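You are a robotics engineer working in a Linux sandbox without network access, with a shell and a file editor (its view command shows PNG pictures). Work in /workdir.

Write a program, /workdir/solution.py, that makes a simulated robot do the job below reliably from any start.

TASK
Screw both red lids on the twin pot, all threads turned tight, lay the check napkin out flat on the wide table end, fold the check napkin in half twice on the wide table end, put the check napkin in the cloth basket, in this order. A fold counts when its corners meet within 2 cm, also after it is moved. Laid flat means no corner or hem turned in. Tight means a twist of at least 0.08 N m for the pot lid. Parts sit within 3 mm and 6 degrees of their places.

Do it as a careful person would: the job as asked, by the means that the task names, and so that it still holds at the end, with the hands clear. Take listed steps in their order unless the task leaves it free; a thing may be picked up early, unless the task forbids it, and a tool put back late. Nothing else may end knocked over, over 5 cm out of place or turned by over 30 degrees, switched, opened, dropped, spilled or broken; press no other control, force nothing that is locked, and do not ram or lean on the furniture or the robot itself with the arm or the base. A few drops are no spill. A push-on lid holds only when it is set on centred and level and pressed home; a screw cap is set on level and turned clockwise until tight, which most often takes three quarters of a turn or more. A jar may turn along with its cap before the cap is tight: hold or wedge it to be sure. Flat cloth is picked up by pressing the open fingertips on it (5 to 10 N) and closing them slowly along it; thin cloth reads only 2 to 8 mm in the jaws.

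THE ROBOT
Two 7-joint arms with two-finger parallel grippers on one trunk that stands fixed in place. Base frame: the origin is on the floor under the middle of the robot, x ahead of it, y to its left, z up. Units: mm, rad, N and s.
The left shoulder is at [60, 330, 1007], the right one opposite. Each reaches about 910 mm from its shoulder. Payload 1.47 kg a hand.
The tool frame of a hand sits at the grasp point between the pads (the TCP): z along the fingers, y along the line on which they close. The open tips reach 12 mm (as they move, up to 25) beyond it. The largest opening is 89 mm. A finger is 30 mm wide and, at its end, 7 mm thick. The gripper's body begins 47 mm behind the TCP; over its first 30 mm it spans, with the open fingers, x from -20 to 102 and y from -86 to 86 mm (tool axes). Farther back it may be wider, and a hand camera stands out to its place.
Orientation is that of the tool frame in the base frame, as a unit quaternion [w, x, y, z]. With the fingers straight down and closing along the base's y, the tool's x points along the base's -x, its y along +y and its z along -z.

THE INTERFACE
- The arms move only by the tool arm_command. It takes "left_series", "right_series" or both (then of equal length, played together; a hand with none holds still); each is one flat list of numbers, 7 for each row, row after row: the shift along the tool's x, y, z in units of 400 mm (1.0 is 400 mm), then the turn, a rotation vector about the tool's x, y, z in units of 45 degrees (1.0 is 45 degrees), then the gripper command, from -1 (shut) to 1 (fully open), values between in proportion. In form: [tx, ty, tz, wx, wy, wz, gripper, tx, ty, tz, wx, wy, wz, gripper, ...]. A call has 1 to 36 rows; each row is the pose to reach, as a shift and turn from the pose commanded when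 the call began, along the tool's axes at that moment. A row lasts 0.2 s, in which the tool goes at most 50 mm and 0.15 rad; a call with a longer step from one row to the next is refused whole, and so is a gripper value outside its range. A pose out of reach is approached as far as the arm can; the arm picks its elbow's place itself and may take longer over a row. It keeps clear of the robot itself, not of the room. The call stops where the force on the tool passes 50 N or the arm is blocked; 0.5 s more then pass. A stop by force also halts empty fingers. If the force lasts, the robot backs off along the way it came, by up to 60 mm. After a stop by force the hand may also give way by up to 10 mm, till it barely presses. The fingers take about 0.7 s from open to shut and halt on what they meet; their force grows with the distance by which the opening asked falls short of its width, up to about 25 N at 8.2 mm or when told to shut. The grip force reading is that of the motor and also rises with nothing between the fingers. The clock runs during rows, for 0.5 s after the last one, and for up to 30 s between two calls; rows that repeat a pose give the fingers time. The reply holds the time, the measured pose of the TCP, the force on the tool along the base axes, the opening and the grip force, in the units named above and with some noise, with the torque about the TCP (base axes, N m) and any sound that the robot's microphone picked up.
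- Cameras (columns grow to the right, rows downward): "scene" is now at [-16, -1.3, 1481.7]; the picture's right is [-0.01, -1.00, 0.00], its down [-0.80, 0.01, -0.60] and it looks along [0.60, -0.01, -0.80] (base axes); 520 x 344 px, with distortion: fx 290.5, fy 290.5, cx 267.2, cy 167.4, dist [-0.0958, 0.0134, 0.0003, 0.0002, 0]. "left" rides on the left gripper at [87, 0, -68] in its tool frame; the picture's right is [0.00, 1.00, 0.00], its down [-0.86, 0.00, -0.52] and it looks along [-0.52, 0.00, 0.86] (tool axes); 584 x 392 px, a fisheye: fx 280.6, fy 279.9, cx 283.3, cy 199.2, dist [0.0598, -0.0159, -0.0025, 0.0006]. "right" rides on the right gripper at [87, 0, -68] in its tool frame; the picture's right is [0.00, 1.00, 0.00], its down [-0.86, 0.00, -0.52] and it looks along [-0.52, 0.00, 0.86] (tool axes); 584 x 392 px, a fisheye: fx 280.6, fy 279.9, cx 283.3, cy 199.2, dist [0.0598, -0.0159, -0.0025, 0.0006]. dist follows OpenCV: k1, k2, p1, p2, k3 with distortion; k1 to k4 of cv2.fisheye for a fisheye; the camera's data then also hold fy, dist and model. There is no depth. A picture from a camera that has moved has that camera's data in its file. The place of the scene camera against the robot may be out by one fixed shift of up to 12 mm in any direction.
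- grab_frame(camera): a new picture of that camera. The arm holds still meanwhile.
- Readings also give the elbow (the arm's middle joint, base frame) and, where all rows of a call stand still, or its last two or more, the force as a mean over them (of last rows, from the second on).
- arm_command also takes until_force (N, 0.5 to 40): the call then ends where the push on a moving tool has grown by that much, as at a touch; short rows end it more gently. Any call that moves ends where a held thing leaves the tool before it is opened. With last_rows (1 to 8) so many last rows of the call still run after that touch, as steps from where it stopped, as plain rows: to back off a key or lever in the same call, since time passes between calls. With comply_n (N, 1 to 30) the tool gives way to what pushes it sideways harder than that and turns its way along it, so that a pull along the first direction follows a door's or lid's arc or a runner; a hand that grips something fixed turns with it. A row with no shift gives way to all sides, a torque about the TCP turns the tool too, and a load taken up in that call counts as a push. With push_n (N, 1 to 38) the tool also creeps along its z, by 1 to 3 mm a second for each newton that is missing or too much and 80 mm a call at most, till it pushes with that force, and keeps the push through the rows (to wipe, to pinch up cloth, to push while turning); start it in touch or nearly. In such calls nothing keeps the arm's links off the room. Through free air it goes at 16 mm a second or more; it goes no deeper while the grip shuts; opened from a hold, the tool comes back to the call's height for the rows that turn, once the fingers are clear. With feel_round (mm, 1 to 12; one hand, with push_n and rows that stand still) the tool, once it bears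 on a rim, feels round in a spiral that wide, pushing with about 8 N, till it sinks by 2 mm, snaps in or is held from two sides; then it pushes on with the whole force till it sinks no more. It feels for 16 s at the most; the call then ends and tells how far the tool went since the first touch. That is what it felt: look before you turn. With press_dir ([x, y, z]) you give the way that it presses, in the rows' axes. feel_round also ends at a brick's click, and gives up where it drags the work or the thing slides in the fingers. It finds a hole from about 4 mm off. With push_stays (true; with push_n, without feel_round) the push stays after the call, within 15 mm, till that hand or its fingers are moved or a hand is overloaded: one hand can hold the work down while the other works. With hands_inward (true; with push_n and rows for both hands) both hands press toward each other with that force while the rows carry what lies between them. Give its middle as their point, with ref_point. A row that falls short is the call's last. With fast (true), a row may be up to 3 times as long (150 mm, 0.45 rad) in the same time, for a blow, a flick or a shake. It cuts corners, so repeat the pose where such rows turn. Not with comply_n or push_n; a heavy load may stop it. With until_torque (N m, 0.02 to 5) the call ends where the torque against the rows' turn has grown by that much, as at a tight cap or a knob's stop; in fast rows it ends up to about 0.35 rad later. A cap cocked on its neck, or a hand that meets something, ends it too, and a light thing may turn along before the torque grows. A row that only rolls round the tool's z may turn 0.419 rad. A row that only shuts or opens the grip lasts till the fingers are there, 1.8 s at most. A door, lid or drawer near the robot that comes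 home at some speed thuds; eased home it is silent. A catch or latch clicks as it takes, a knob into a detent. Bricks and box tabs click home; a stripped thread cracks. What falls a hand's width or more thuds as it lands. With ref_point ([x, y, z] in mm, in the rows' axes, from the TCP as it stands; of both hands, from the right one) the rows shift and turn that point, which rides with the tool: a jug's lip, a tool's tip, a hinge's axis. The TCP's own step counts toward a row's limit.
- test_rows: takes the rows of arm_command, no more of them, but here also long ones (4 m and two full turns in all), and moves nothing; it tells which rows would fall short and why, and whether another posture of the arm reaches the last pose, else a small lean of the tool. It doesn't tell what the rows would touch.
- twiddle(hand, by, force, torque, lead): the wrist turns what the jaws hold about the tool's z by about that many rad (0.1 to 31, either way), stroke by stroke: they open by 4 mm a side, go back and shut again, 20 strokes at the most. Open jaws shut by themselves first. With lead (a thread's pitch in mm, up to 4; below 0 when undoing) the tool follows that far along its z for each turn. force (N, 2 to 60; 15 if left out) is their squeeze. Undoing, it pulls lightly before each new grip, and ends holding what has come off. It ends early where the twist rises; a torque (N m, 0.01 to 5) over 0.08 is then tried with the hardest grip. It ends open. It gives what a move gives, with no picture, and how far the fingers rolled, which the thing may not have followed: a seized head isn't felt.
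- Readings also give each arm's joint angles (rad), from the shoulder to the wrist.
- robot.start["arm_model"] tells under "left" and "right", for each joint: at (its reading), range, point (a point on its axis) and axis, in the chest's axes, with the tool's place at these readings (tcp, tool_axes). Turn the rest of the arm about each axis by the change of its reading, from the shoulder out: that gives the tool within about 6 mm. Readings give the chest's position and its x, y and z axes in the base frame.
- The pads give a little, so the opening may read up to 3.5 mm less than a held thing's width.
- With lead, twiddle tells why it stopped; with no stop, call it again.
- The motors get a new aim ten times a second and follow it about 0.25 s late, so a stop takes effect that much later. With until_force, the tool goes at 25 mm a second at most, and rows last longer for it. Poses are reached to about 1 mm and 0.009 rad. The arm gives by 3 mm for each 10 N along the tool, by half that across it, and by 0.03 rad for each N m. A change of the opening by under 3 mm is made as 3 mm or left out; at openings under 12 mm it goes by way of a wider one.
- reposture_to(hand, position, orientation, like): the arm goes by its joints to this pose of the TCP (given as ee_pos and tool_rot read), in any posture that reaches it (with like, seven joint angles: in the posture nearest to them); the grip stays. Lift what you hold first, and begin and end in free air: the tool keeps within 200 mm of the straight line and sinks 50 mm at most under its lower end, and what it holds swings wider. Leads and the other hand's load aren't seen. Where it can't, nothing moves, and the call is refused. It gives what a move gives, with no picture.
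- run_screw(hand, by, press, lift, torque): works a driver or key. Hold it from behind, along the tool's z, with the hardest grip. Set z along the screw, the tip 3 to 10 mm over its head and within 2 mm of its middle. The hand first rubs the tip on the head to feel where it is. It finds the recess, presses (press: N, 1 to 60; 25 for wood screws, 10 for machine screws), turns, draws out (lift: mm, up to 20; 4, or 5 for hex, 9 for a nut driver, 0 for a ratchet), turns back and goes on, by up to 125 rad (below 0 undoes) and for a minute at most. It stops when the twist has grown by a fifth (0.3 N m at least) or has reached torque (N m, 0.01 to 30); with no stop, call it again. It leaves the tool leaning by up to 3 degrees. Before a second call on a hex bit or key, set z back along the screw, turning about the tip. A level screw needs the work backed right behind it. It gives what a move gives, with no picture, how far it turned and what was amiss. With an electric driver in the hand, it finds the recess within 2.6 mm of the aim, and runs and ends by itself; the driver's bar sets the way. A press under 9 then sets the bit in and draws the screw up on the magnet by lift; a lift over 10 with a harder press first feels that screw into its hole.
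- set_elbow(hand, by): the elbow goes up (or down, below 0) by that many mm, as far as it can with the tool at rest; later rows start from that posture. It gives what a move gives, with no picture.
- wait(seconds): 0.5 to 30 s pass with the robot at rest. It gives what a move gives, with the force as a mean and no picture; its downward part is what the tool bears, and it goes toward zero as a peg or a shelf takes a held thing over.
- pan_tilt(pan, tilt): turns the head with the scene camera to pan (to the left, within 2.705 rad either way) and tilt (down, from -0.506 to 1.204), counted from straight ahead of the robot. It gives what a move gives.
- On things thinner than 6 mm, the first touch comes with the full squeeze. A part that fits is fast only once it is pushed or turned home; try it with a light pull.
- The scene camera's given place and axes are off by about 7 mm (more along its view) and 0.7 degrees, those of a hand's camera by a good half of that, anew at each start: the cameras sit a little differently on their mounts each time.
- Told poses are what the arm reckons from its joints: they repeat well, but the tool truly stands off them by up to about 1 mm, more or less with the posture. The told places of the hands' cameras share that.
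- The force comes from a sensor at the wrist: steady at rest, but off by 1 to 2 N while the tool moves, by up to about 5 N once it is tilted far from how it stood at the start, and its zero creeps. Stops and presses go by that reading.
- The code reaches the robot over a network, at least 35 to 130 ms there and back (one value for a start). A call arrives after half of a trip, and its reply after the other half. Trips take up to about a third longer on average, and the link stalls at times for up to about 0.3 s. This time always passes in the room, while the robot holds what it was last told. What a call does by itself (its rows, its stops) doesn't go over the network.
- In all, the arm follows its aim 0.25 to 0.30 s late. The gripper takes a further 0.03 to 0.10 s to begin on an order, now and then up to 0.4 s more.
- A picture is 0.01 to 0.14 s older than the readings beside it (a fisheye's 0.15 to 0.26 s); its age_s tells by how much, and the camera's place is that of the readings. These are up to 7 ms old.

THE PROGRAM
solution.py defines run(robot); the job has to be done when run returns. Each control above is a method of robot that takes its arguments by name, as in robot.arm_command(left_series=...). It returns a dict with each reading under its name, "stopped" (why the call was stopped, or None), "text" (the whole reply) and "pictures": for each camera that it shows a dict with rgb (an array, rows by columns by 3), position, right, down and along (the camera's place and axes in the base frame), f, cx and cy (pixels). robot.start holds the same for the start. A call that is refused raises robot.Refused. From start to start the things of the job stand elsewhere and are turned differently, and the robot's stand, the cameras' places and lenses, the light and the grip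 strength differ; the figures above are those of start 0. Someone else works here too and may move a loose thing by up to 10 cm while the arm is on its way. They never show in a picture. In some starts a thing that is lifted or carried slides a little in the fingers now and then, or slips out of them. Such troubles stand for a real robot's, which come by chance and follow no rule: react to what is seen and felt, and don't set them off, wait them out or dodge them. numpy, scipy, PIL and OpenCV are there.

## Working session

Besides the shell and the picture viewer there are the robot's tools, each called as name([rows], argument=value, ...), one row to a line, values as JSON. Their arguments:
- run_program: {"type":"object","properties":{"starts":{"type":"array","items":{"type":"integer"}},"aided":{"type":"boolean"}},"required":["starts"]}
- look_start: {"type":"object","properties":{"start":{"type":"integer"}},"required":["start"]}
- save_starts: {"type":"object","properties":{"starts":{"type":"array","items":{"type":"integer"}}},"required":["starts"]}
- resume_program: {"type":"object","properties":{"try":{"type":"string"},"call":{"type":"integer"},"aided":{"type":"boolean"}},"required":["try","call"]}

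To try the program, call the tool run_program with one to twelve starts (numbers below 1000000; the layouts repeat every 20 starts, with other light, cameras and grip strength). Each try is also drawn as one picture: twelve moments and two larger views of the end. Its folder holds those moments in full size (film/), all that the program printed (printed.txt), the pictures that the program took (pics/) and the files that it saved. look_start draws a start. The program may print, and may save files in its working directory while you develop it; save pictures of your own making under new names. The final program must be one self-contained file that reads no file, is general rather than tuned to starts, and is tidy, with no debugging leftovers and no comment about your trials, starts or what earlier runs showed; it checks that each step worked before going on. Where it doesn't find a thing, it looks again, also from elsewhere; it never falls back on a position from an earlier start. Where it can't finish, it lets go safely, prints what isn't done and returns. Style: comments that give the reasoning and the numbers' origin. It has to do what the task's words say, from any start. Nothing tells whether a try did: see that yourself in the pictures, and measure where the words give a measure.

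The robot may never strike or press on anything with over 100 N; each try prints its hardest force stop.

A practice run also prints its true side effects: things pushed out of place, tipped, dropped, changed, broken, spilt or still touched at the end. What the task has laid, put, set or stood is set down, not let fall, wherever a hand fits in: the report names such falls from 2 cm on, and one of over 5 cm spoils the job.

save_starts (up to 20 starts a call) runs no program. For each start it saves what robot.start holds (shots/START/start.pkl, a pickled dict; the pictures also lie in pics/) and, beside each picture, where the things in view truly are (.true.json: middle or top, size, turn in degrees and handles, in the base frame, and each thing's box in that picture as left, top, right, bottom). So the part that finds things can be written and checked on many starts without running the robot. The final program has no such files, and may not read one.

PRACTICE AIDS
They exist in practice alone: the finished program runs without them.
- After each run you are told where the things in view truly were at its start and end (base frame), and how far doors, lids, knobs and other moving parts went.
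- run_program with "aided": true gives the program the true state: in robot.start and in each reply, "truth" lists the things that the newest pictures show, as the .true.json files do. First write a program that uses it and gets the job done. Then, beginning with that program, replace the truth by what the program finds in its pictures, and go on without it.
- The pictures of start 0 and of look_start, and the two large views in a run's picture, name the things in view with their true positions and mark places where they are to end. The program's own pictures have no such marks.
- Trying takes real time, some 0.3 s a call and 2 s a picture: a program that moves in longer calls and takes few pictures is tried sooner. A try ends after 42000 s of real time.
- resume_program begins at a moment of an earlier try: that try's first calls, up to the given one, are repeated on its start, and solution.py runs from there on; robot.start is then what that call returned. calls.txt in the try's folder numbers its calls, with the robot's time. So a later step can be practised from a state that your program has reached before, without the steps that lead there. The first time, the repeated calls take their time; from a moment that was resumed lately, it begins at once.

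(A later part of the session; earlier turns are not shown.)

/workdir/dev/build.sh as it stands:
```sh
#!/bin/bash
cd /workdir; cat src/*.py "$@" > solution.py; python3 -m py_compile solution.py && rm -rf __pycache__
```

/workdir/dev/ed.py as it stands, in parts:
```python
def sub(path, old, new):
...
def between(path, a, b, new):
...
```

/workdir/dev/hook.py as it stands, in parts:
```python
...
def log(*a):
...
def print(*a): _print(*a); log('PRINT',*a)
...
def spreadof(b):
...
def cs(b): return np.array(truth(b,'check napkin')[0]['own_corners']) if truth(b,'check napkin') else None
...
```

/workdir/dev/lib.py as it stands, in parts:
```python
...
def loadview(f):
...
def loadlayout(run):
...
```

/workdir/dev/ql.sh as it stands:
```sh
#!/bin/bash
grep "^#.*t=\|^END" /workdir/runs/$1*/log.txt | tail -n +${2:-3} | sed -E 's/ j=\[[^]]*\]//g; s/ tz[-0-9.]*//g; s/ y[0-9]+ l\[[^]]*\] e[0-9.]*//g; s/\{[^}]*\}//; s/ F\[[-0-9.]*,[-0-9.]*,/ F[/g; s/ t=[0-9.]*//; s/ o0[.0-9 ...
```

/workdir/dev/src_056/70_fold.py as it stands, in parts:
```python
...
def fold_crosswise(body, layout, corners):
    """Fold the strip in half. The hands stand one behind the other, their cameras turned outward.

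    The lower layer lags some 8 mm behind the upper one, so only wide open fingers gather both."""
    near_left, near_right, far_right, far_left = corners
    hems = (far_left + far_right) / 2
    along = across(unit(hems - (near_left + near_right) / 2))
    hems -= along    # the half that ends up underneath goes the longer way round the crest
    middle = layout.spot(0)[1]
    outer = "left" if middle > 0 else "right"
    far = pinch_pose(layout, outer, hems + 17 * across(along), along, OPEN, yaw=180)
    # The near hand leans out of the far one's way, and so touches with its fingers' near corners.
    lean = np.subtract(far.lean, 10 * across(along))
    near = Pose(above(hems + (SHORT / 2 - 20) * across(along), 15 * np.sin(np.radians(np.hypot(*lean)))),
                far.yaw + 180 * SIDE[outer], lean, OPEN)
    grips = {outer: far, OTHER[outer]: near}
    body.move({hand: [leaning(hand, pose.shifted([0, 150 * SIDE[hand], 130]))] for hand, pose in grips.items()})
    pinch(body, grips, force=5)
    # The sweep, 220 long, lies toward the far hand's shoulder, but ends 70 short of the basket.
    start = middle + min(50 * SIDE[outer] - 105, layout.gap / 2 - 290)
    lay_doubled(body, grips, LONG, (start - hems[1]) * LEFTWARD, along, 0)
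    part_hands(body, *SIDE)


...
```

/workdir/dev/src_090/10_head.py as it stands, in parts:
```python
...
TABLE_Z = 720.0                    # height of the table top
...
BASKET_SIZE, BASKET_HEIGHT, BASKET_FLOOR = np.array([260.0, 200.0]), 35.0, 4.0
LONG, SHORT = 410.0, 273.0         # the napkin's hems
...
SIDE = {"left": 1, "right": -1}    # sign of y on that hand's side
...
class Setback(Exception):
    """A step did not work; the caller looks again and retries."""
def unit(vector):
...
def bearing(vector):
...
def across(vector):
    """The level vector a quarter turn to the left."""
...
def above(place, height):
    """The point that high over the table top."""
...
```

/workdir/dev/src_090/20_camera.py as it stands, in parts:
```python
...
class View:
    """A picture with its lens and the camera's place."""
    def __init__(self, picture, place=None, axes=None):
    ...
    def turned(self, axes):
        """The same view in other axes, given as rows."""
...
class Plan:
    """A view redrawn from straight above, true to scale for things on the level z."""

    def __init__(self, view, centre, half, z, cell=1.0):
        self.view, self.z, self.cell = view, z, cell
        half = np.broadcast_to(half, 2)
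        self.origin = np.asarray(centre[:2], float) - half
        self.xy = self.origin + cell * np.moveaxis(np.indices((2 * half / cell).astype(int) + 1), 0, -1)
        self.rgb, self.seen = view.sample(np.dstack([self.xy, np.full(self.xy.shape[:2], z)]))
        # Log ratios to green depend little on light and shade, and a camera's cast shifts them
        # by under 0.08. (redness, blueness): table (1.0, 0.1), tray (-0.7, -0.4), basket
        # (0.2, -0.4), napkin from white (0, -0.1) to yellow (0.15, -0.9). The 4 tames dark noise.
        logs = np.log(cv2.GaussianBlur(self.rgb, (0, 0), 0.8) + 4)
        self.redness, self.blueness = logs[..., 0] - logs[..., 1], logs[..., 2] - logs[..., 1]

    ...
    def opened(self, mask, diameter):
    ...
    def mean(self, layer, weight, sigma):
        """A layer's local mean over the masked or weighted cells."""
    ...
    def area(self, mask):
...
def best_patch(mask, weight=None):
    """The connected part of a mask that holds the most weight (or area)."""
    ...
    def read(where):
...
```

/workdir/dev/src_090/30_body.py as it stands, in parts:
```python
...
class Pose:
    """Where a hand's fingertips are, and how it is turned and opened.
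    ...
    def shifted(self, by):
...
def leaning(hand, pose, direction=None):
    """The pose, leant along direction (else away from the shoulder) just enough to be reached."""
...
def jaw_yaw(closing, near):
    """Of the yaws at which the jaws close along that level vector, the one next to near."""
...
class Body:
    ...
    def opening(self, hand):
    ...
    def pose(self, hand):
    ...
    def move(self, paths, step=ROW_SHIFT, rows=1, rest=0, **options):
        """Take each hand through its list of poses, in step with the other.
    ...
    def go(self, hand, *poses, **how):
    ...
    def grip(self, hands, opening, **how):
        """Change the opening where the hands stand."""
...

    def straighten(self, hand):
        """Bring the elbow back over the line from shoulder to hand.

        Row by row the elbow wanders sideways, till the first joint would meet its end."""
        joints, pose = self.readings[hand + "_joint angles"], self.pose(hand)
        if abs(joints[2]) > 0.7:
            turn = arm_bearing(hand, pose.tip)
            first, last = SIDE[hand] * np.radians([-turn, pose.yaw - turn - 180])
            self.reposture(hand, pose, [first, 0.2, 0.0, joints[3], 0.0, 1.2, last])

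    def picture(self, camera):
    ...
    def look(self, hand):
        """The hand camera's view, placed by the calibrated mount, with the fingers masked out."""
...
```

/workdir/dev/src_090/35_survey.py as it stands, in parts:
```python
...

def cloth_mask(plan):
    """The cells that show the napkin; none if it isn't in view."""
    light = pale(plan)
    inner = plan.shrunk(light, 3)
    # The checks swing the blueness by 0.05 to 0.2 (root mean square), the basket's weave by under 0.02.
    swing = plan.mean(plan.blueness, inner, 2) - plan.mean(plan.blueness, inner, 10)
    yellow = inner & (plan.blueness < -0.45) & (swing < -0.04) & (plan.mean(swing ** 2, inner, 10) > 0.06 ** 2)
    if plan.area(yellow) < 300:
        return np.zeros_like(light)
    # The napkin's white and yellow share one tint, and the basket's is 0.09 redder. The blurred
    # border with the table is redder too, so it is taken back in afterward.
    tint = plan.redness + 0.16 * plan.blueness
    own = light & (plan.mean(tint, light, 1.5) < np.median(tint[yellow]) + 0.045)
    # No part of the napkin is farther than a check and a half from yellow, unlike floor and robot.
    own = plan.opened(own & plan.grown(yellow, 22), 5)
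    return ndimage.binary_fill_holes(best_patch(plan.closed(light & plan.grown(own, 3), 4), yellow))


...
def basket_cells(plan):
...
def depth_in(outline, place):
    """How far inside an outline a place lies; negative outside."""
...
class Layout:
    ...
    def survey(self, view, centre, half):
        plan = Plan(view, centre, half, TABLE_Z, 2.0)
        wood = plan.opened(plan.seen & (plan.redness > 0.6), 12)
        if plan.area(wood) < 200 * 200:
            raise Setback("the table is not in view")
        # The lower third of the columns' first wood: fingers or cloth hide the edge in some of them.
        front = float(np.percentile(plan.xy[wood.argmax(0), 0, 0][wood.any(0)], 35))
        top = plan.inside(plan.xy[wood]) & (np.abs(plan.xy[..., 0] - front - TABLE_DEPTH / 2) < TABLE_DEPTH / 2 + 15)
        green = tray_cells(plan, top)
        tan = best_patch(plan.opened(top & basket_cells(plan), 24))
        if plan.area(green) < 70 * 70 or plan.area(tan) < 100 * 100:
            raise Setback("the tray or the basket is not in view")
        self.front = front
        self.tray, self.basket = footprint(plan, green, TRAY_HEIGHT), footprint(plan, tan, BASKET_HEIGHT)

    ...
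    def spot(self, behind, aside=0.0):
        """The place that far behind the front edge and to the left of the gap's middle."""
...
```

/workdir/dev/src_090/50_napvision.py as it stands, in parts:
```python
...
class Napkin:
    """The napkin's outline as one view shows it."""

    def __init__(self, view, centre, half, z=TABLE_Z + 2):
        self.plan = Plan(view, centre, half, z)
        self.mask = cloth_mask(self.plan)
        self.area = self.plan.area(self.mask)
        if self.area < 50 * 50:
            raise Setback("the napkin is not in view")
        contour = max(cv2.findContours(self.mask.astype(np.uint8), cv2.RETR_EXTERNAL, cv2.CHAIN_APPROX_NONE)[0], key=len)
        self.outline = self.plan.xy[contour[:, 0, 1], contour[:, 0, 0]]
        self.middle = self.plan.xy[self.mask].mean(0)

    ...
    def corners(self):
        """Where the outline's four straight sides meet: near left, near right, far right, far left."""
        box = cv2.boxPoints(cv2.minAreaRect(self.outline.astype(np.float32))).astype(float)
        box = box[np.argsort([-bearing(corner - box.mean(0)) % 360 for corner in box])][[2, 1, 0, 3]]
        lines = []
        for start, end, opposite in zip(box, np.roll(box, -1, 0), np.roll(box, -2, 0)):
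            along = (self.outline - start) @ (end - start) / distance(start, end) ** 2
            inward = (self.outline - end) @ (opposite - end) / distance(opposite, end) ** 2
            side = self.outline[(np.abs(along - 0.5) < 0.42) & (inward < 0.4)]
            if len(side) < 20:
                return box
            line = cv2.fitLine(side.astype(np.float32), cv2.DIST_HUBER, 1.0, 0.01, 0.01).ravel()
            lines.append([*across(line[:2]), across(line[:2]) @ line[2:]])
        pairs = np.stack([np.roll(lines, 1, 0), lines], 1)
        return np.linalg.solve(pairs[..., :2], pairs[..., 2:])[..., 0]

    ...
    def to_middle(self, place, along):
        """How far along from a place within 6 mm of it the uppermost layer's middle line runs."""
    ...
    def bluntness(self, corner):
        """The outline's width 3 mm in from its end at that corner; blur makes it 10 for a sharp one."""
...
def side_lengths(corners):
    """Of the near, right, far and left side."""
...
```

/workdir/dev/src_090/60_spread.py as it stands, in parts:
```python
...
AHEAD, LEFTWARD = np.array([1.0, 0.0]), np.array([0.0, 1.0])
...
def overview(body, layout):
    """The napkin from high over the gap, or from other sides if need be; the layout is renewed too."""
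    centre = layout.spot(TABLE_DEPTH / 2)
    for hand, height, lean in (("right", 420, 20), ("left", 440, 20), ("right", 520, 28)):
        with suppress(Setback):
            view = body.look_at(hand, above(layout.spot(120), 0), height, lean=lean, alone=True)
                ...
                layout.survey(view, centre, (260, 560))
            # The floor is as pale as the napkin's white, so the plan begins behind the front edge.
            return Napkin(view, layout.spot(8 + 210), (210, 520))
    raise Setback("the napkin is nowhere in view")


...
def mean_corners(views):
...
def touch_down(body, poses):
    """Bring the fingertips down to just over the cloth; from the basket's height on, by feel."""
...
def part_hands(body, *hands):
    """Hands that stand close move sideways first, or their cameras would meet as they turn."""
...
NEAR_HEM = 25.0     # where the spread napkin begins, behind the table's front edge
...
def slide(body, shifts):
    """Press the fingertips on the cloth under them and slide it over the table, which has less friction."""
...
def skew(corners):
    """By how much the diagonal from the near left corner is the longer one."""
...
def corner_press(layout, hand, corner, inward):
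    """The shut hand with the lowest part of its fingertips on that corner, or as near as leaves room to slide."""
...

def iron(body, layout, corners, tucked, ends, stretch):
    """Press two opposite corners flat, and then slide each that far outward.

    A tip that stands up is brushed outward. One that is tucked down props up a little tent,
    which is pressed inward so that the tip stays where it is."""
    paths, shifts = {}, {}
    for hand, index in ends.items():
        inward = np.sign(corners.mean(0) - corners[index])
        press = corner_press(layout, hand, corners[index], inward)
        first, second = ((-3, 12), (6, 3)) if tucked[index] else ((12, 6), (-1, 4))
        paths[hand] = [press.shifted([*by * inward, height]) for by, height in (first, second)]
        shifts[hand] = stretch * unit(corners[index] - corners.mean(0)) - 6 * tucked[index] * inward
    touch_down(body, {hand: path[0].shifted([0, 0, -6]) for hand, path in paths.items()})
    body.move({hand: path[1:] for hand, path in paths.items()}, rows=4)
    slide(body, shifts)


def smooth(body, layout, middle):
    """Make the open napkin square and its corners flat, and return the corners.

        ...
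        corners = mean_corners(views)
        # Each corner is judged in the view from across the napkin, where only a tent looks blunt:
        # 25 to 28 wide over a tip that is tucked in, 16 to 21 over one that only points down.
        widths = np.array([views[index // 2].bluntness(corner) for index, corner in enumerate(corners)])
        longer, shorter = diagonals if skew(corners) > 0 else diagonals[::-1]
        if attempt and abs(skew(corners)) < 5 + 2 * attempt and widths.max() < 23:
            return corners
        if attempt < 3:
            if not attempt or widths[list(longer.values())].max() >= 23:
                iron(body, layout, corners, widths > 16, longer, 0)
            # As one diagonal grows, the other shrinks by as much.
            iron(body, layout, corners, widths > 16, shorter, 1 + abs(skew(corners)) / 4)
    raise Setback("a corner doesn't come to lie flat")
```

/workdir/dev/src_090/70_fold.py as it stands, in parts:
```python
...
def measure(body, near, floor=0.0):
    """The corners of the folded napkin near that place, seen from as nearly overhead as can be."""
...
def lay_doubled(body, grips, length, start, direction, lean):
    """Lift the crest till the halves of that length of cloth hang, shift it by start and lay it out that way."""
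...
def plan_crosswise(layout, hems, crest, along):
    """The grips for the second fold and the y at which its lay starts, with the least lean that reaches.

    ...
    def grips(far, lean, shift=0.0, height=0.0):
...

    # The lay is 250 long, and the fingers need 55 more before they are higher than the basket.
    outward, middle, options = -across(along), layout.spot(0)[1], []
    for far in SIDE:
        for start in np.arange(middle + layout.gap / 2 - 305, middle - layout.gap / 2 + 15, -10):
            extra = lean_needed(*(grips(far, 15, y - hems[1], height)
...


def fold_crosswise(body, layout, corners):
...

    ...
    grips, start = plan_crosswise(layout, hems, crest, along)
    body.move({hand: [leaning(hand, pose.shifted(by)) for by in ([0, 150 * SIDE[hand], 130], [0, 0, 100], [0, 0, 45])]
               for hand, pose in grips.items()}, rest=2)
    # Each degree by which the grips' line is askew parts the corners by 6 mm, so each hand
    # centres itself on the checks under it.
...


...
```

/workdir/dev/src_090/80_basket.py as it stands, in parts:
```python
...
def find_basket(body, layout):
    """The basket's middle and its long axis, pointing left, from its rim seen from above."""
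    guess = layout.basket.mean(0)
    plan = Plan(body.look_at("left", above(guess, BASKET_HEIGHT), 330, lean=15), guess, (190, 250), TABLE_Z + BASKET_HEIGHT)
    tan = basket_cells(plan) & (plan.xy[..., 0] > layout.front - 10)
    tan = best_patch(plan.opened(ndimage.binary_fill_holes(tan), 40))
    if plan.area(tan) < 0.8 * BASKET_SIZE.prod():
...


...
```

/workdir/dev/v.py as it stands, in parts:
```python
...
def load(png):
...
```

```bash
cd /workdir; python3 - <<'P'
exec(open('/workdir/dev/ed.py').read())
sub('src/20_camera.py','def __init__(self, view, centre, half, z, cell=1.0):','def __init__(self, view, centre, half, z=TABLE_Z + 2, cell=1.0):')
sub('src/35_survey.py','''def cloth_mask(plan):''','''def table_top(plan):
    """The cells that show the table's red wood, and the x of its front edge."""
    wood = plan.opened(plan.seen & (plan.redness > 0.6), 12)
    if plan.area(wood) < 150 * 150:
        raise Setback("the table is not in view")
    # The lower quarter of the columns' first wood: fingers, cloth or basket hide the edge in some of them.
    return wood, float(np.percentile(plan.xy[wood.argmax(0), 0, 0][wood.any(0)], 25))


def without_floor(plan):
    """The plan from the table's front edge on: the floor is as pale as the napkin's white."""
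    plan.seen &= plan.xy[..., 0] > table_top(plan)[1] + 2
    return plan


def cloth_mask(plan):''')
between('src/35_survey.py','        wood = plan.opened(plan.seen & (plan.redness > 0.6), 12)\n        if plan.area(wood) < 200','        top = plan.inside','        wood, front = table_top(plan)\n')
P
git diff 2>/dev/null | head -1; cat dev/ed.py; sed -n 75,95p src/35_survey.py; grep -n "Napkin(" src/*.py dev/hook.py
```

```text
def sub(path, old, new):
    path='/workdir/'+path; s=open(path).read(); assert s.count(old)==1,(path,s.count(old),old[:60]); open(path,'w').write(s.replace(old,new))
def between(path, a, b, new):
    path='/workdir/'+path; s=open(path).read(); i=s.index(a); j=s.index(b,i) if b else len(s); open(path,'w').write(s[:i]+new+s[j:])
        wood, front = table_top(plan)
        top = plan.inside(plan.xy[wood]) & (np.abs(plan.xy[..., 0] - front - TABLE_DEPTH / 2) < TABLE_DEPTH / 2 + 15)
        green = tray_cells(plan, top)
        tan = best_patch(plan.opened(top & basket_cells(plan), 24))
        if plan.area(green) < 70 * 70 or plan.area(tan) < 100 * 100:
            raise Setback("the tray or the basket is not in view")
        self.front = front
        self.tray, self.basket = footprint(plan, green, TRAY_HEIGHT), footprint(plan, tan, BASKET_HEIGHT)

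    @property
    def gap(self):
        return self.basket[:, 1].min() - self.tray[:, 1].max()

    def spot(self, behind, aside=0.0):
        """The place that far behind the front edge and to the left of the gap's middle."""
        return np.array([self.front + behind, self.tray[:, 1].max() + self.gap / 2 + aside])

    def has_room(self, pose):
        """Whether a hand can come down there: on the table, off the walls of tray and basket, off the pot."""
        def shadow(xs, splay, heights):
            points = [(x, side * (pose.opening / 2 + splay), -z) for x in xs for side in (1, -1) for z in heights]
src/60_spread.py:20:            return Napkin(view, layout.spot(8 + 210), (210, 520))
src/60_spread.py:26:    return Napkin(body.look_at(hand, above(place, 0), 260, lean=12, alone=alone), place, 170)
src/60_spread.py:36:    return [Napkin(view, near, (220, 330), TABLE_Z + floor + 2) for view in views]
src/60_spread.py:202:    flaps = Napkin(View(body.picture("scene")), layout.spot(150), (190, 290))
src/60_spread.py:231:    return Napkin(View(body.picture("scene")).turned(axes), centre, (190, 260), centre[2]).area > 0.75 * LONG * SHORT
src/70_fold.py:124:        by = Napkin(body.look(hand), pose.tip, 90, TABLE_Z + 3).to_middle(pose.tip[:2], along)
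```

```bash
cd /workdir; python3 - <<'P'
exec(open('/workdir/dev/ed.py').read())
sub('src/50_napvision.py','''    def __init__(self, view, centre, half, z=TABLE_Z + 2):
        self.plan = Plan(view, centre, half, z)
        self.mask = cloth_mask(self.plan)''','''    def __init__(self, plan):
        self.plan, self.mask = plan, cloth_mask(plan)''')
between('src/50_napvision.py','        lines = []\n','            if len(side) < 20','''        ways = np.array([unit(way) for way in np.roll(box, -1, 0) - box])
        nearest = np.argmin([np.abs((self.outline - start) @ across(way)) for start, way in zip(box, ways)], 0)
        lines = []
        for index, (start, way, length) in enumerate(zip(box, ways, side_lengths(box))):
            # The corners themselves may be round or curled, so a side's ends are left out.
            side = self.outline[(nearest == index) & (np.abs((self.outline - start) @ way / length - 0.5) < 0.42)]
''')
sub('src/60_spread.py','''            # The floor is as pale as the napkin's white, so the plan begins behind the front edge.
            return Napkin(view, layout.spot(8 + 210), (210, 520))''','''            return Napkin(Plan(view, layout.spot(8 + 210), (210, 520)))    # from just behind the front edge on''')
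sub('src/60_spread.py','Napkin(body.look_at(hand, above(place, 0), 260, lean=12, alone=alone), place, 170)','Napkin(Plan(body.look_at(hand, above(place, 0), 260, lean=12, alone=alone), place, 170))')
sub('src/60_spread.py','Napkin(view, near, (220, 330), TABLE_Z + floor + 2)','Napkin(without_floor(Plan(view, near, (220, 330), TABLE_Z + floor + 2)))')
sub('src/60_spread.py','Napkin(View(body.picture("scene")), layout.spot(150), (190, 290))','Napkin(Plan(View(body.picture("scene")), layout.spot(150), (190, 290)))')
sub('src/60_spread.py','''    return Napkin(View(body.picture("scene")).turned(axes), centre, (190, 260), centre[2]).area > 0.75 * LONG * SHORT''','''    wall = Plan(View(body.picture("scene")).turned(axes), centre, (190, 260), centre[2])
    return Napkin(wall).area > 0.75 * LONG * SHORT''')
sub('src/70_fold.py','Napkin(body.look(hand), pose.tip, 90, TABLE_Z + 3)','Napkin(Plan(body.look(hand), pose.tip, 90, TABLE_Z + 3))')
sub('src/80_basket.py','''    plan = Plan(body.look_at("left", above(guess, BASKET_HEIGHT), 330, lean=15), guess, (190, 250), TABLE_Z + BASKET_HEIGHT)
    tan = basket_cells(plan) & (plan.xy[..., 0] > layout.front - 10)
    tan = best_patch(plan.opened(ndimage.binary_fill_holes(tan), 40))''','''    view = body.look_at("left", above(guess, BASKET_HEIGHT), 330, lean=15)
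    plan = without_floor(Plan(view, guess, (190, 280), TABLE_Z + BASKET_HEIGHT))
    tan = best_patch(plan.opened(ndimage.binary_fill_holes(basket_cells(plan)), 40))''')
P
cat > dev/chk1.py <<'P'
exec(open('/workdir/dev/lib.py').read())
# re-run two_views measures and find_basket on logged pictures
for run in sorted(glob.glob(f'/workdir/runs/{sys.argv[1]}*')):
    L=loadlayout(run); lines=open(run+'/log.txt').read().split('\n'); pics=[]
    for i,l in enumerate(lines):
        m=re.match(r'#(\d+) pic (\w+)',l)
        if m: pics.append(f'{run}/v{int(m[1]):03d}_{m[2]}.pkl')
        if l.startswith('MEAS') or l.startswith('FLAT'):
            if l.startswith('MEAS'): old=np.array(eval(re.search(r'\[\[.*?\]\]',l)[0])); near=old.mean(0); olds=side_lengths(old)
            else: near=L.spot(160); olds=np.array(eval(re.findall(r'\[.*?\]',l)[1]))
            z=TABLE_Z+2+(6 if depth_in(L.basket,near)>0 else 0)
            c=mean_corners([Napkin(without_floor(Plan(loadview(f)[0],near,(220,330),z))) for f in pics[-2:]])
            if np.abs(side_lengths(c)-olds).max()>2.5: print(run[-7:],l[:4],olds,side_lengths(c))
        if l.startswith('>> put_in_basket') or l.startswith('>> make_room'):
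            nx=[re.match(r'#(\d+) pic (\w+)',x) for x in lines[i:i+4]]; nx=[m for m in nx if m]
            if not nx or nx[0][2]!='left': continue
            v,d=loadview(f'{run}/v{int(nx[0][1]):03d}_left.pkl')
            class B:
                def look_at(s,*a,**k): return v
            t=[t for t in d['readings']['truth'] if t['name']=='cloth basket' and 'centre' in t][0]
            try: m,a=find_basket(B(),L); print(run[-7:],'basket',m-t['centre'][:2],round((bearing(a)-t['yaw']+90)%180-90,1))
            except Setback as e: print(run[-7:],e)
P
python3 dev/chk1.py 090
```

```text
start80 basket [-0.   0.5] 0.0
start80 basket [0.1 0.5] -0.4
start81 basket [2.7 1. ] -0.1
start81 MEAS [215.5 221.6 249.7 175. ] [242.1 178.1 202.2 143.4]
start82 basket [1.7 0.4] -0.2
start82 MEAS [221.9 216.3 231.2 157. ] [255.6 185.2 187.2 141. ]
start82 MEAS [341.6 143.1 444.4 170.3] [403.9 142.9 421.5 133.7]
start83 basket [ 1.1 -1.9] 0.4
start86 MEAS [199.4 158.4 228.1 149. ] [220.7 159.2 228.3 133.8]
start86 basket [2.4 0.1] 0.1
start87 basket [ 5.  -0.1] -0.0
start89 MEAS [207.8 195.4 229.7 153.6] [251.4 183.  190.1 138.4]
start89 MEAS [215.2 230.2 253.2 186.7] [253.3 184.9 188.2 141.6]
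start91 basket [ 3.2 -0.1] 0.5
start91 FLAT [333 283 465 289] [414.5 271.6 415.3 274.1]
start92 basket [ 2.7 -0.3] -0.3
start92 basket [ 1.9 -0.2] 0.3
start93 basket [ 2.5 -0.4] 0.4
start93 basket [-4.9 -0. ] -0.1
start93 MEAS [184.9 186.5 248.  148.9] [242.1 174.9 203.1 138.6]
start96 basket [ 3.9 -1.2] 1.0
start96 basket [ 3.9 -1.2] 1.0
start99 basket [3.5 0. ] -0.0
```

```bash
cd /workdir; python3 - <<'P'
exec(open('/workdir/dev/ed.py').read())
between('src/60_spread.py','def iron(','def smooth(','''def iron(body, layout, corners, tucked, ends, stretch):
    """Press two opposite corners, and slide each that far outward.

    A tip that is tucked down props up a little tent, which is pressed inward so that the tip stays
    where it is. Any other tip is left alone: if it stands up, it would spring back or fold over."""
    paths, shifts = {}, {}
    for hand, index in ends.items():
        inward = np.sign(corners.mean(0) - corners[index])
        press = corner_press(layout, hand, corners[index] + (0 if tucked[index] else 16) * inward, inward)
        paths[hand] = [press.shifted([*by * inward, height]) for by, height in ((-3, 6), (6, 3))]
        shifts[hand] = stretch * unit(corners[index] - corners.mean(0)) - 6 * tucked[index] * inward
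    touch_down(body, {hand: path[0] for hand, path in paths.items()})
    body.move({hand: path[1:] for hand, path in paths.items()}, rows=4)
    slide(body, shifts)


''')
between('src/60_spread.py','        # Each corner is judged in the view',None,'''        # Each corner is judged in the view from across the napkin, where only a tent looks blunt:
        # 24 to 28 wide over a tip that is tucked in, 16 to 20 over one that only points down.
        widths = np.array([views[index // 2].bluntness(corner) for index, corner in enumerate(corners)])
        tucked = widths > (21 if attempt else 18)
        if abs(skew(corners)) < 5 + 2 * attempt and not tucked.any():
            return corners
        if attempt < 3:
            longer, shorter = diagonals if skew(corners) > 0 else diagonals[::-1]
            if tucked[list(longer.values())].any():
                iron(body, layout, corners, tucked, longer, 0)
            # As one diagonal grows, the other shrinks by as much; 2 mm at each end spring back.
            iron(body, layout, corners, tucked, shorter, 2 + abs(skew(corners)) / 4)
    raise Setback("a corner doesn't come to lie flat")
''')
sub('src/70_fold.py','''    # The lay is 250 long, and the fingers need 55 more before they are higher than the basket.''','''    # The lay is 250 long, the crest falls 25 onward, and fingers that take it need 45 to the basket.''')
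sub('src/70_fold.py','middle + layout.gap / 2 - 305','middle + layout.gap / 2 - 320')
sub('src/30_body.py','''    def straighten(self, hand):''','''    def straighten(self, hand, limit=0.7):''')
sub('src/30_body.py','''        if abs(joints[2]) > 0.7:''','''        if abs(joints[2]) > limit:''')
sub('src/70_fold.py','''    body.move({hand: [leaning(hand, pose.shifted(by)) for by in ([0, 150 * SIDE[hand], 130], [0, 0, 100], [0, 0, 45])]
               for hand, pose in grips.items()}, rest=2)
''','''    body.move({hand: [leaning(hand, pose.shifted([0, 150 * SIDE[hand], 130]))] for hand, pose in grips.items()})
    for hand in SIDE:
        body.straighten(hand, 0.2)    # or the forearms may meet
    body.move({hand: [leaning(hand, pose.shifted([0, 0, height])) for height in (100, 45)] for hand, pose in grips.items()}, rest=2)
''')
P
cat > dev/chk2.py <<'P'
exec(open('/workdir/dev/lib.py').read())
seen=set()
for run in sorted(glob.glob('/workdir/runs/090*')+glob.glob('/workdir/runs/056*')+glob.glob('/workdir/runs/03[3-7]*'),reverse=True):
    n=int(run.split('start')[1])%20
    if n in seen: continue
    try: L=loadlayout(run)
    except Exception as e: continue
    seen.add(n)
    out=[]
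    for dx in (0,12):
        try:
            g,s=plan_crosswise(L,L.spot(NEAR_HEM+139+dx),L.spot(NEAR_HEM+dx),LEFTWARD); out.append(({h[0]:round(p.lean[0]) for h,p in g.items()},round(s)))
        except Setback as e: out.append(str(e))
    print(n,run[-12:],L.front,round(L.gap),L.spot(0)[1].round(),out)
P
python3 dev/chk2.py | sort -n
```

```text
0 /090_start80 380.0 464 18.0 [({'l': 15, 'r': 22}, -70), ({'l': 15, 'r': 22}, -70)]
1 /090_start81 530.0 476 -100.0 [({'r': 15, 'l': 29}, -202), ({'r': 15, 'l': 29}, -202)]
2 /090_start82 330.0 472 62.0 [({'l': 15, 'r': 22}, -52), ({'l': 15, 'r': 22}, -52)]
3 /090_start83 478.0 474 30.0 [({'l': 15, 'r': 22}, -53), ({'l': 15, 'r': 22}, -53)]
4 /056_start64 382.0 440 99.0 [({'l': 15, 'r': 22}, -51), ({'l': 15, 'r': 22}, -51)]
5 /037_start45 378.0 458 72.0 [({'l': 15, 'r': 22}, -49), ({'l': 15, 'r': 22}, -49)]
6 /090_start86 430.0 480 -71.0 [({'l': 15, 'r': 22}, -151), ({'l': 15, 'r': 22}, -151)]
7 /090_start87 482.0 516 25.0 [({'l': 15, 'r': 22}, -47), ({'l': 15, 'r': 22}, -47)]
9 /090_start89 480.0 510 94.0 [({'l': 15, 'r': 22}, -51), ({'l': 15, 'r': 22}, -51)]
11 /090_start91 428.0 472 28.0 [({'l': 15, 'r': 22}, -56), ({'l': 15, 'r': 22}, -56)]
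12 /090_start92 380.0 472 28.0 [({'l': 15, 'r': 22}, -56), ({'l': 15, 'r': 22}, -56)]
13 /090_start93 328.0 476 -2.0 [({'l': 15, 'r': 22}, -84), ({'l': 15, 'r': 22}, -84)]
16 /090_start96 330.0 480 129.0 [({'l': 15, 'r': 22}, -51), ({'l': 15, 'r': 22}, -51)]
19 /090_start99 380.0 518 -19.0 [({'l': 15, 'r': 22}, -80), ({'l': 15, 'r': 22}, -80)]
```

```bash
cd /workdir
cat dev/snap.py dev/z.py | head -60; sed -n 150,156p runs/090_start89/calls.txt; grep -n "^#15[0-9]" runs/090_start89/log.txt | cut -c1-150
cat > dev/q15.py <<'P'
MEASURED={67:[[506, 242], [509, -173], [646, -173], [644, 249]],89:[[510,306],[509,-108],[646,-108],[647,312]]}
def run(robot):
    b,L=start(robot)
    try:
        c=np.array(MEASURED[b.n],float); nl,nr,fr,fl=c
        along=unit(nl+fl-nr-fr); hems=(fl+fr)/2; crest=(nl+nr)/2; out=-across(along)
        far,near='left','right'
        grips={h:Pose(above(p,15*np.sin(np.radians(l))),jaw_yaw(along,180)+t,l*out,op) for h,p,t,l,op in ((far,hems+(12-IN)*out,0,LEAN,OP),(near,crest+(NIN+12)*out,180,NLEAN,NOP))}
        b.move({h:[leaning(h,p.shifted(by)) for by in ([0,150*SIDE[h],130],[0,0,100],[0,0,45])] for h,p in grips.items()},rest=2)
        for h,p in grips.items():
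            by=Napkin(Plan(b.look(h),p.tip,90,TABLE_Z+3)).to_middle(p.tip[:2],along); grips[h]=p.shifted([*(by+DY)*along,0])
        touch_down(b,grips)
        def here(h,k): return replace(b.pose(h),opening=grips[h].opening*k)
        def jaws(ks,hs=SIDE,**how): b.move({h:[here(h,k) for k in ks] for h in hs},**how)
        def lift(z,hs=SIDE,**how): b.move({h:[b.pose(h).shifted([0,0,z])] for h in hs},**how)
        def snap(): b.look(far)
        SHUT=list(np.linspace(1,0,8))
        exec(STEPS)
        b.move({h:[replace(p.shifted([0,0,222]),opening=0)] for h,p in grips.items()},step=25,rest=3)
        o=cs(b); log('END sag',(o[2:].mean(0)-o[:2].mean(0)).round(1),'inner',(o[0]-o[1]).round(),'outer',(o[3]-o[2]).round())
    except Setback as e: print(e)
P
cat > /tmp/off.py <<'P'
OP,NOP,IN,NIN,LEAN,NLEAN,DY=32,32,19,3,15,22,0
STEPS='''
jaws([1]*5+SHUT,push_n=13); snap(); lift(13.4,rows=3); snap()
if b.opening(far)<2.15:
    jaws([1.25],[far]); snap()
    lift(8,[near],rows=3); lift(6,[far],rows=2); snap()
    b.go(far,replace(grips[far].shifted([0,0,3]),opening=40),rows=3); snap()
    jaws([1.25]*5+list(np.linspace(1.25,0,10)),[far],push_n=13); snap(); lift(13.4,[far],rows=3); snap()
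'''
P
dev/rb.sh '090_start89:152' /tmp/off.py dev/q15.py
```

```text
import sys,re
exec(open('/workdir/dev/t.py').read())
# snap.py RUN cols hand w h scale: crops round that hand's fingertips
r='runs/'+sys.argv[1]; L=open(r+'/log.txt').read().split('\n'); ims=[]; w,h,sc=int(sys.argv[4]),int(sys.argv[5]),float(sys.argv[6])
for i,l in enumerate(L):
    if l.startswith('SNAP'):
        m=re.match(r'#(\d+) pic (\w+)',L[i+1]); v=view_of(f'{r}/v{int(m[1]):03d}_{m[2]}.pkl')
        u=v.project(above(v.b.pose(sys.argv[3]).tip,14)).astype(int)
        im=np.pad(v.rgb,((200,200),(200,200),(0,0)))[u[1]+200-h:u[1]+200+h,u[0]+200-w:u[0]+200+w,::-1]
        if v.axes[1][2]>0: im=im[::-1,::-1]
        im=cv2.resize((255*(im/255.)**0.7).astype(np.uint8),None,fx=sc,fy=sc,interpolation=cv2.INTER_CUBIC); cv2.putText(im,l[5:],(3,12),0,0.45,(255,255,0)); ims.append(im)
grid(ims,int(sys.argv[2]))
import sys,re
exec(open('/workdir/dev/t.py').read())
ims=[]
for r in sys.argv[2:]:
  for f in sorted(glob.glob(f'/workdir/runs/{r}*/log.txt')):
    L=open(f).read().split('\n')
    for i,l in enumerate(L):
        if l.startswith('SNAP'):
            m=re.match(r'#(\d+) pic (\w+)',L[i+1]); d=pickle.load(open(f'{f[:-7]}v{int(m[1]):03d}_{m[2]}.pkl','rb'))
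            im=d['pic']['rgb'][215:320,215:355,::-1][::-1,::-1]
            im=cv2.resize((255*(im/255.)**0.7).astype(np.uint8),None,fx=1.8,fy=1.8,interpolation=cv2.INTER_CUBIC); cv2.putText(im,f.split('/')[-2].replace('_start','/')+l[4:],(3,12),0,0.4,(255,255,0)); ims.append(im)
grid(ims,int(sys.argv[1]))
150 339.0 s grab_frame
151 345.0 s arm_command
152 345.1 s grab_frame
153 354.0 s arm_command
154 354.0 s grab_frame
155 354.1 s grab_frame
156 355.5 s arm_command
185:#150 pic left
186:#151 t=345.0 L[529,86,288] y10 l[0,0] e0.6 op88.4 F[0.1,0.4,-0.2] tz0.0 j=[0.7,0.2,-0.3,1.6,0.1,1.3,-2.5] R[350,-440,240] y180 l[0,0] e0.3 op88.7 
187:#152 pic left
192:#153 t=354.0 L[640,102,49] y180 l[15,0] e0.5 op32.0 F[0.0,0.1,-0.2] tz0.01 j=[0.1,0.6,0.3,1.8,-0.6,0.5,0.8] R[522,100,52] y360 l[22,0] e3.0 op31.3
193:#154 pic left
195:#155 pic right
197:#156 t=355.5 L[639,95,49] y180 l[15,0] e1.6 op32.0 F[-0.5,0.2,-0.2] tz-0.01 j=[0.1,0.6,0.4,1.8,-0.6,0.6,0.8] R[525,98,51] y360 l[22,0] e0.7 op31.3
198:#157 t=357.7 L[639.4,97.4,8.6] y180 l[15,0] e1.4 op32.0 F[0.0,0.2,-0.8] tz-0.01 j=[0.1,0.7,0.3,1.8,-0.6,0.5,0.9] R[524.6,99.2,10.4] y360 l[22,0] e
199:#158 t=366.3 L[646.9,93.6,5.0] y180 l[15,0] e8.7 op2.0 F[-1.6,0.1,13.9] tz-0.03 j=[0.1,0.7,0.3,1.8,-0.6,0.5,0.9] R[532.9,102.0,5.4] y360 l[22,0] e
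200:#159 t=367.5 L[643.1,96.9,7.4] y180 l[15,0] e12.1 op2.0 F[0.3,0.3,-0.3] tz-0.01 j=[0.1,0.7,0.3,1.8,-0.6,0.5,0.9] R[530.5,98.3,8.7] y360 l[22,0] e1[(89, 345.1)]
```

resume_program(try="090_start89", call=152, aided=true)

```text
start 89: the program ran to its end; ended at 377 s after 21 calls; force stops 0; side effects: cover cloth is still touched; picture: runs/091_start89/film.png
truly, at the start (base frame, mm): twin pot middle [682.0, -280.0, 759.0], turned -107.0 degrees; pot lid middle [595.0, -206.0, 731.0], turned -107.0 degrees; pot lid middle [569.0, -292.0, 731.0], turned -107.0 degrees; check napkin middle [681.0, 70.0, 739.0], its own corners [[618.0, 124.0, 724.0], [660.0, -10.0, 731.0], [633.0, -41.0, 738.0], [725.0, 144.0, 721.0]], 30% lying open; wide table end top [665.0, 50.0, 720.0], turned 90.0 degrees; cloth basket top [616.0, 480.0, 724.0], turned -97.0 degrees; cloth basket middle [616.0, 480.0, 737.0], turned -97.0 degrees; pot tray middle [630.0, -264.0, 726.0], turned -107.0 degrees; pastry brush middle [795.0, 590.0, 726.0], turned -94.0 degrees
truly, at the end (base frame, mm): twin pot middle [686.0, -281.0, 759.0], turned -109.0 degrees; pot lid middle [699.0, -242.0, 790.0], turned -108.0 degrees; pot lid middle [672.0, -319.0, 790.0], turned -109.0 degrees; check napkin middle [591.0, 97.0, 859.0], its own corners [[664.0, 100.0, 765.0], [655.0, 88.0, 762.0], [662.0, 85.0, 765.0], [668.0, 122.0, 781.0]], 5% lying open; wide table end top [665.0, 50.0, 720.0], turned 90.0 degrees; cloth basket top [616.0, 480.0, 724.0], turned -97.0 degrees; pot tray middle [632.0, -264.0, 726.0], turned -107.0 degrees; wide bowl middle [1012.0, 173.0, 761.0], turned 90.0 degrees
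```

```bash
cd /workdir; dev/ql.sh 091; cat > dev/z2.py <<'P'
exec(open('/workdir/dev/lib.py').read())
# z2.py COLS RUN.. : crops of the far hand's pictures after the centring looks
ims=[]
for r in sys.argv[2:]:
  for d in sorted(glob.glob(f'/workdir/runs/{r}*')):
    for f in sorted(glob.glob(d+'/v*_left.pkl'))[1:]:
        p=pickle.load(open(f,'rb'))
        im=p['pic']['rgb'][200:320,195:375,::-1][::-1,::-1]
        im=cv2.resize((255*(im/255.)**0.7).astype(np.uint8),None,fx=2,fy=2,interpolation=cv2.INTER_CUBIC); cv2.putText(im,f"{d.split('/')[-1][:3]} #{f[-12:-9]} op{p['readings']['left_opening']}",(3,12),0,0.4,(255,255,0)); ims.append(im)
c=int(sys.argv[1]); ims+=[ims[0]*0]*(-len(ims)%c)
cv2.imwrite('/tmp/a.png',np.vstack([np.hstack(ims[i:i+c]) for i in range(0,len(ims),c)]))
P
python3 dev/z2.py 4 091
```

```text
#5 L[639.3,96.9,9.2] op31.3 F[-0.8] R[525.0,99.1,11.2] op31.3 F[0.4] | [[642,307,721],[644,-107,721],[644,-110,722],[644,303,731]] top733
#6 L[646.2,94.5,5.2] op2.0 F[13.3] R[534.1,101.2,5.5] op2.4 F[13.8] | [[647,294,721],[638,-97,721],[639,-98,722],[653,285,730]] top739
#8 L[642.7,96.9,8.2] op2.0 F[-0.4] R[530.8,99.3,8.7] op2.4 F[0.2] | [[646,293,721],[638,-97,721],[640,-97,722],[651,285,730]] top742
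#10 L[642.8,96.9,8.3] op40.1 F[-0.4] | [[646,293,721],[638,-97,721],[639,-97,722],[651,285,730]] top743
#12 R[531,100,17] op2.4 F[0.1] | [[646,293,721],[638,-97,721],[639,-97,722],[651,285,730]] top750
#13 L[643.2,96.8,14.2] op40.1 F[-0.4] | [[646,293,721],[638,-97,721],[639,-97,722],[651,285,730]] top750
#15 L[639.1,96.7,6.6] op40.1 F[-0.3] | [[646,293,721],[638,-97,721],[639,-97,722],[651,285,730]] top750
#17 L[646.4,95.1,4.9] op3.1 F[13.9] | [[661,274,721],[650,-84,721],[651,-84,722],[669,261,730]] top751
#19 L[642.9,96.7,7.9] op2.7 F[-0.1] | [[661,274,721],[651,-83,721],[653,-82,722],[670,260,730]] top754
#21 L[638,96,226] op2.7 F[-0.5] R[524,98,228] op2.4 F[0.0] | [[664,101,765],[655,89,762],[662,86,765],[668,122,781]] top972
END sag [5.5 9. 9.5] inner [ 9. 12. 3.] outer [ 6. 36. 16.]
```

View /tmp/a.png

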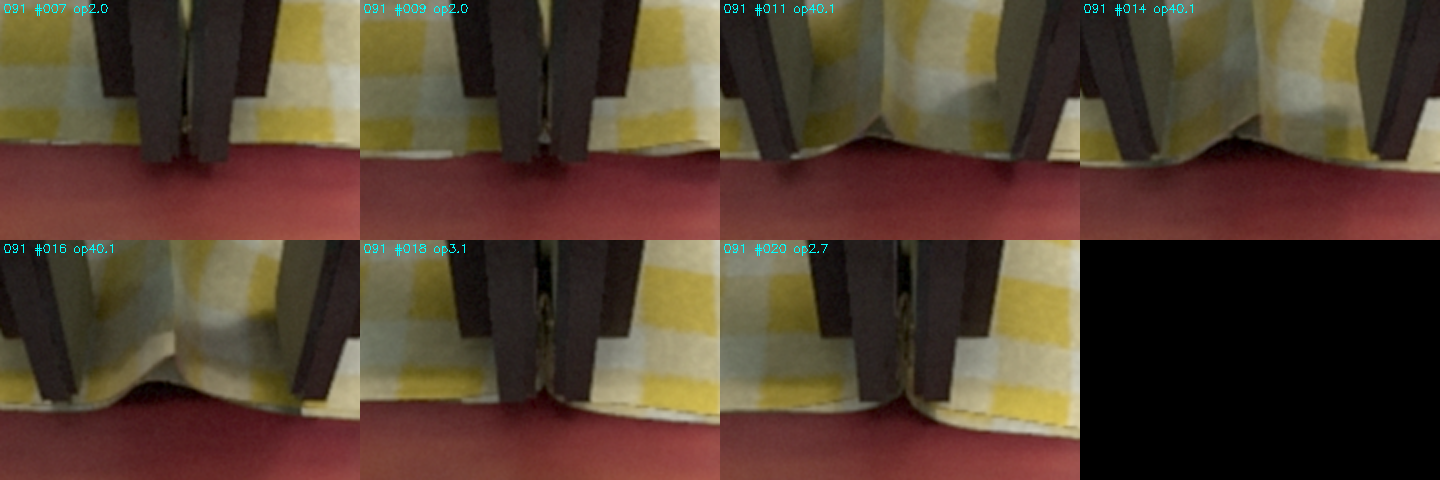

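```bash
cd /workdir; for r in runs/090_*; do echo -n "${r: -2}: "; awk '/^>> fold_lengthwise/{n=1;k=0} /^>> fold_cross/{n=2;k=0} /push_n/{if(n)k=1} k>0&&k<4&&/^#.* t=/{s=""; x=$0; while(match(x,/[LR]\[[^]]*\] y[-0-9]* l\[[^]]*\] e[0-9.]* op[0-9.]*/)){t=substr(x,RSTART,RLENGTH); s=s substr(t,1,1) substr(t,index(t,"op")+2); x=substr(x,RSTART+RLENGTH)} if(k>1)printf "%s%s ",(k==2?"f" n ":":""),s; k++; if(k==4){n=0;k=0}}' $r/log.txt; echo; done
```

```text
80: f1:L2.2R2.2 L2.2R2.2 f2:L3.6R3.2 L3.6R3.2 
81: f1:L1.9R1.9 L1.9R1.9 f2:R2.9L1.9 R2.9L1.9 f1:L1.9R1.9 L1.9R1.9 f2:R1.9L2.9 R1.9L2.4 
82: f1:L1.9R1.9 L1.9R1.9 f2:L1.9R3.2 L1.9R3.2 f1:L1.1R1.9 L1.1R1.9 
83: f1:L1.9R1.9 L1.9R1.9 f2:L1.9R2.9 L1.9R2.9 
86: f1:L2.0R2.0 L2.0R2.0 f2:L2.0R2.3 L2.0R2.3 f1:L2.0R2.0 L2.0R2.0 f2:L2.3R2.3 L2.3R2.3 
87: f1:L1.9R1.9 L1.9R1.9 f2:L2.9R3.6 L2.9R3.6 
89: f1:L2.0R2.4 L2.0R2.4 f2:L2.0R2.7 L2.0R2.7 f1:L2.0R2.4 L2.0R2.4 f2:L2.0R3.7 L2.0R3.7 
91: 
92: f1:L1.9R1.9 L1.9R1.9 f2:L2.9R3.1 L2.9R3.1 
93: f1:L1.9R1.9 L1.9R1.9 f2:L2.3R2.3 L2.3R2.3 f1:L1.9R1.9 L1.9R1.9 f2:L1.9R2.3 L1.9R2.3 
96: f1:L1.9R1.9 L1.9R1.9 f2:L4.0R3.1 L4.0R3.1 f1:L2.4R2.4 L2.4R2.4 f2:L2.9R2.4 L2.9R2.4 
99: f1:L1.9R1.9 L1.9R1.9 f2:L2.7R3.0 L2.7R3.0 
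```

```bash
cd /workdir; python3 - <<'P'
s=open('dev/q15.py').read()
s=s.replace('''        b.move({h:[replace(p.shifted([0,0,222]),opening=0)] for h,p in grips.items()},step=25,rest=3)
        o=cs(b); log('END sag',(o[2:].mean(0)-o[:2].mean(0)).round(1),'inner',(o[0]-o[1]).round(),'outer',(o[3]-o[2]).round())
''','''        _,st=plan_crosswise(L,hems,crest,along)
        lay_doubled(b,grips,LONG-EXTRA,(st-hems[1])*LEFTWARD,along,0)
        o=cs(b); log('END',(o-o.mean(0)).round().tolist(),spreadof(b))
        part_hands(b,*SIDE); measure(b,L.spot(NEAR_HEM + SHORT / 4, 70))
''')
open('dev/q15.py','w').write(s)
P
cat > /tmp/off.py <<'P'
OP,NOP,IN,NIN,LEAN,NLEAN,DY,EXTRA=32,32,19,3,15,22,0,18
STEPS='''
jaws([1]*5+SHUT,push_n=13); lift(13.4,rows=3); snap()
b.grip(SIDE,24); b.move({h:[replace(p.shifted([0,0,3]),opening=24)] for h,p in grips.items()},rows=2); snap()
jaws([.75]*5+list(np.linspace(.75,0,6)),push_n=13); lift(13.4,rows=3); snap()
'''
P
dev/rb.sh '090_start89:152' /tmp/off.py dev/q15.py
```

```text
[(89, 345.1)]
```

resume_program(try="090_start89", call=152, aided=true)

```text
start 89: the program ran to its end; ended at 412 s after 27 calls; force stops 0; side effects: none; picture: runs/092_start89/film.png
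truly, at the start (base frame, mm): twin pot middle [682.0, -280.0, 759.0], turned -107.0 degrees; pot lid middle [595.0, -206.0, 731.0], turned -107.0 degrees; pot lid middle [569.0, -292.0, 731.0], turned -107.0 degrees; check napkin middle [681.0, 70.0, 739.0], its own corners [[618.0, 124.0, 724.0], [660.0, -10.0, 731.0], [633.0, -41.0, 738.0], [725.0, 144.0, 721.0]], 30% lying open; wide table end top [665.0, 50.0, 720.0], turned 90.0 degrees; cloth basket top [616.0, 480.0, 724.0], turned -97.0 degrees; cloth basket middle [616.0, 480.0, 737.0], turned -97.0 degrees; pot tray middle [630.0, -264.0, 726.0], turned -107.0 degrees; pastry brush middle [795.0, 590.0, 726.0], turned -94.0 degrees
truly, at the end (base frame, mm): twin pot middle [686.0, -281.0, 759.0], turned -109.0 degrees; pot lid middle [699.0, -242.0, 790.0], turned -108.0 degrees; pot lid middle [672.0, -319.0, 790.0], turned -109.0 degrees; check napkin middle [585.0, 106.0, 722.0], its own corners [[650.0, 7.0, 723.0], [637.0, -3.0, 721.0], [637.0, -2.0, 723.0], [655.0, 15.0, 724.0]], 28% lying open; wide table end top [665.0, 50.0, 720.0], turned 90.0 degrees; cloth basket top [616.0, 480.0, 724.0], turned -97.0 degrees; dish cloth middle [581.0, -551.0, 723.0], its own corners [[644.0, -607.0, 721.0], [645.0, -600.0, 723.0], [642.0, -600.0, 724.0], [639.0, -605.0, 725.0]], 27% lying open; pot tray middle [632.0, -264.0, 726.0], turned -107.0 degrees
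```

```bash
cd /workdir; dev/ql.sh 092; grep "MEAS\|TRUE" runs/092*/log.txt; python3 dev/z2.py 3 092
```

```text
#5 L[640.2,96.7,9.7] op32.0 F[-0.8] R[523.6,98.7,10.7] op31.3 F[0.5] | [[642,307,721],[644,-107,721],[644,-110,722],[644,303,731]] top733
#6 L[646.4,95.6,5.2] op3.1 F[13.4] R[531.5,99.2,5.2] op3.7 F[13.2] | [[657,286,721],[648,-95,721],[648,-98,722],[659,284,731]] top736
#7 L[643.3,96.6,8.7] op2.7 F[-0.6] R[530.0,98.5,9.3] op3.1 F[-0.1] | [[655,285,721],[648,-95,721],[648,-98,722],[656,283,731]] top740
#9 L[643.3,96.7,8.7] op24.1 F[-0.6] R[530.0,98.5,9.2] op24.5 F[0.1] | [[655,285,721],[648,-95,721],[648,-98,722],[656,284,731]] top741
#10 L[638.9,96.8,6.2] op24.1 F[-0.4] R[524.3,98.9,9.4] op24.5 F[0.0] | [[655,285,721],[648,-95,721],[648,-98,722],[656,284,731]] top741
#12 L[645.6,95.6,5.3] op2.7 F[12.2] R[531.0,99.5,5.6] op3.7 F[13.3] | [[664,272,721],[641,-93,721],[642,-93,722],[663,273,731]] top744
#13 L[642.1,96.1,8.8] op2.7 F[0.3] R[529.5,99.4,9.0] op3.1 F[0.0] | [[665,271,721],[642,-92,721],[643,-92,723],[664,271,730]] top748
#15 L[640,-56,209] op2.7 F[-0.5] R[525,-55,210] op3.1 F[-0.2] | [[654,-49,745],[643,-58,735],[648,-67,739],[651,-32,749]] top948
#16 L[638.8,183.0,11.8] op2.7 F[1.4] R[525.4,186.9,12.0] op3.1 F[0.3] | [[648,4,723],[635,-7,721],[635,-7,723],[654,12,724]] top751
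#17 L[639.5,182.6,11.6] op15.0 F[-0.2] R[525.3,186.6,13.3] op15.3 F[0.2] | [[649,4,723],[635,-8,721],[635,-7,723],[654,12,724]] top748
#18 L[632,183,37] op15.0 F[-0.1] R[515,186,36] op15.3 F[0.0] | [[649,4,723],[635,-8,721],[635,-7,723],[654,12,724]] top741
#19 L[640,169,36] op0.0 F[-0.2] R[525,172,36] op0.0 F[0.0] | [[649,4,723],[635,-8,721],[635,-7,723],[654,12,724]] top741
#20 L[639.3,195.8,8.6] op0.0 F[0.2] R[526.0,201.1,9.1] op0.0 F[-0.2] | [[650,7,723],[637,-3,721],[637,-2,723],[655,15,724]] top733
#21 L[639,198,86] op0.0 F[-0.2] R[525,200,85] op0.0 F[-0.3] | [[650,7,723],[637,-3,721],[637,-2,723],[655,15,724]] top734
END [[5.0, 3.0, 0.0], [-8.0, -7.0, -2.0], [-8.0, -6.0, 0.0], [10.0, 11.0, 1.0]] [16.5, 15.8, 9.5, 2.2, 25.6, 24.8]
#22 L[641,328,135] op0.0 F[-0.6] R[525,70,136] op0.0 F[0.1] | [[650,7,723],[637,-3,721],[637,-2,723],[655,15,724]] top734
#23 L[536,164,267] op88.7 F[-0.1] R[350,-440,241] op88.7 F[0.4] | [[650,7,723],[637,-3,721],[637,-2,723],[655,15,724]] top734
#25 reposture left [-0.815, -0.272, 1.107, 2.115, 0.208, 0.895, 0.199] [0.438, -0.115, -0.059, 2.119, -0.133, 0.887, 0.45] 
#26 L[529,156,287] op88.7 F[-0.5] R[351,-440,241] op88.7 F[0.2] | [[650,7,723],[637,-3,721],[637,-2,723],[655,15,724]] top734
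MEAS [[518, 215], [500, 5], [655, -4], [657, 208]] [210.8, 154.8, 211.6, 138.7] strip 33.0 packet 22.8
TRUE [[650, 7, 723], [637, -3, 721], [637, -2, 723], [655, 15, 724]] [16.5, 15.8, 9.5, 2.2, 25.6, 24.8] top 734.0 0.28
```

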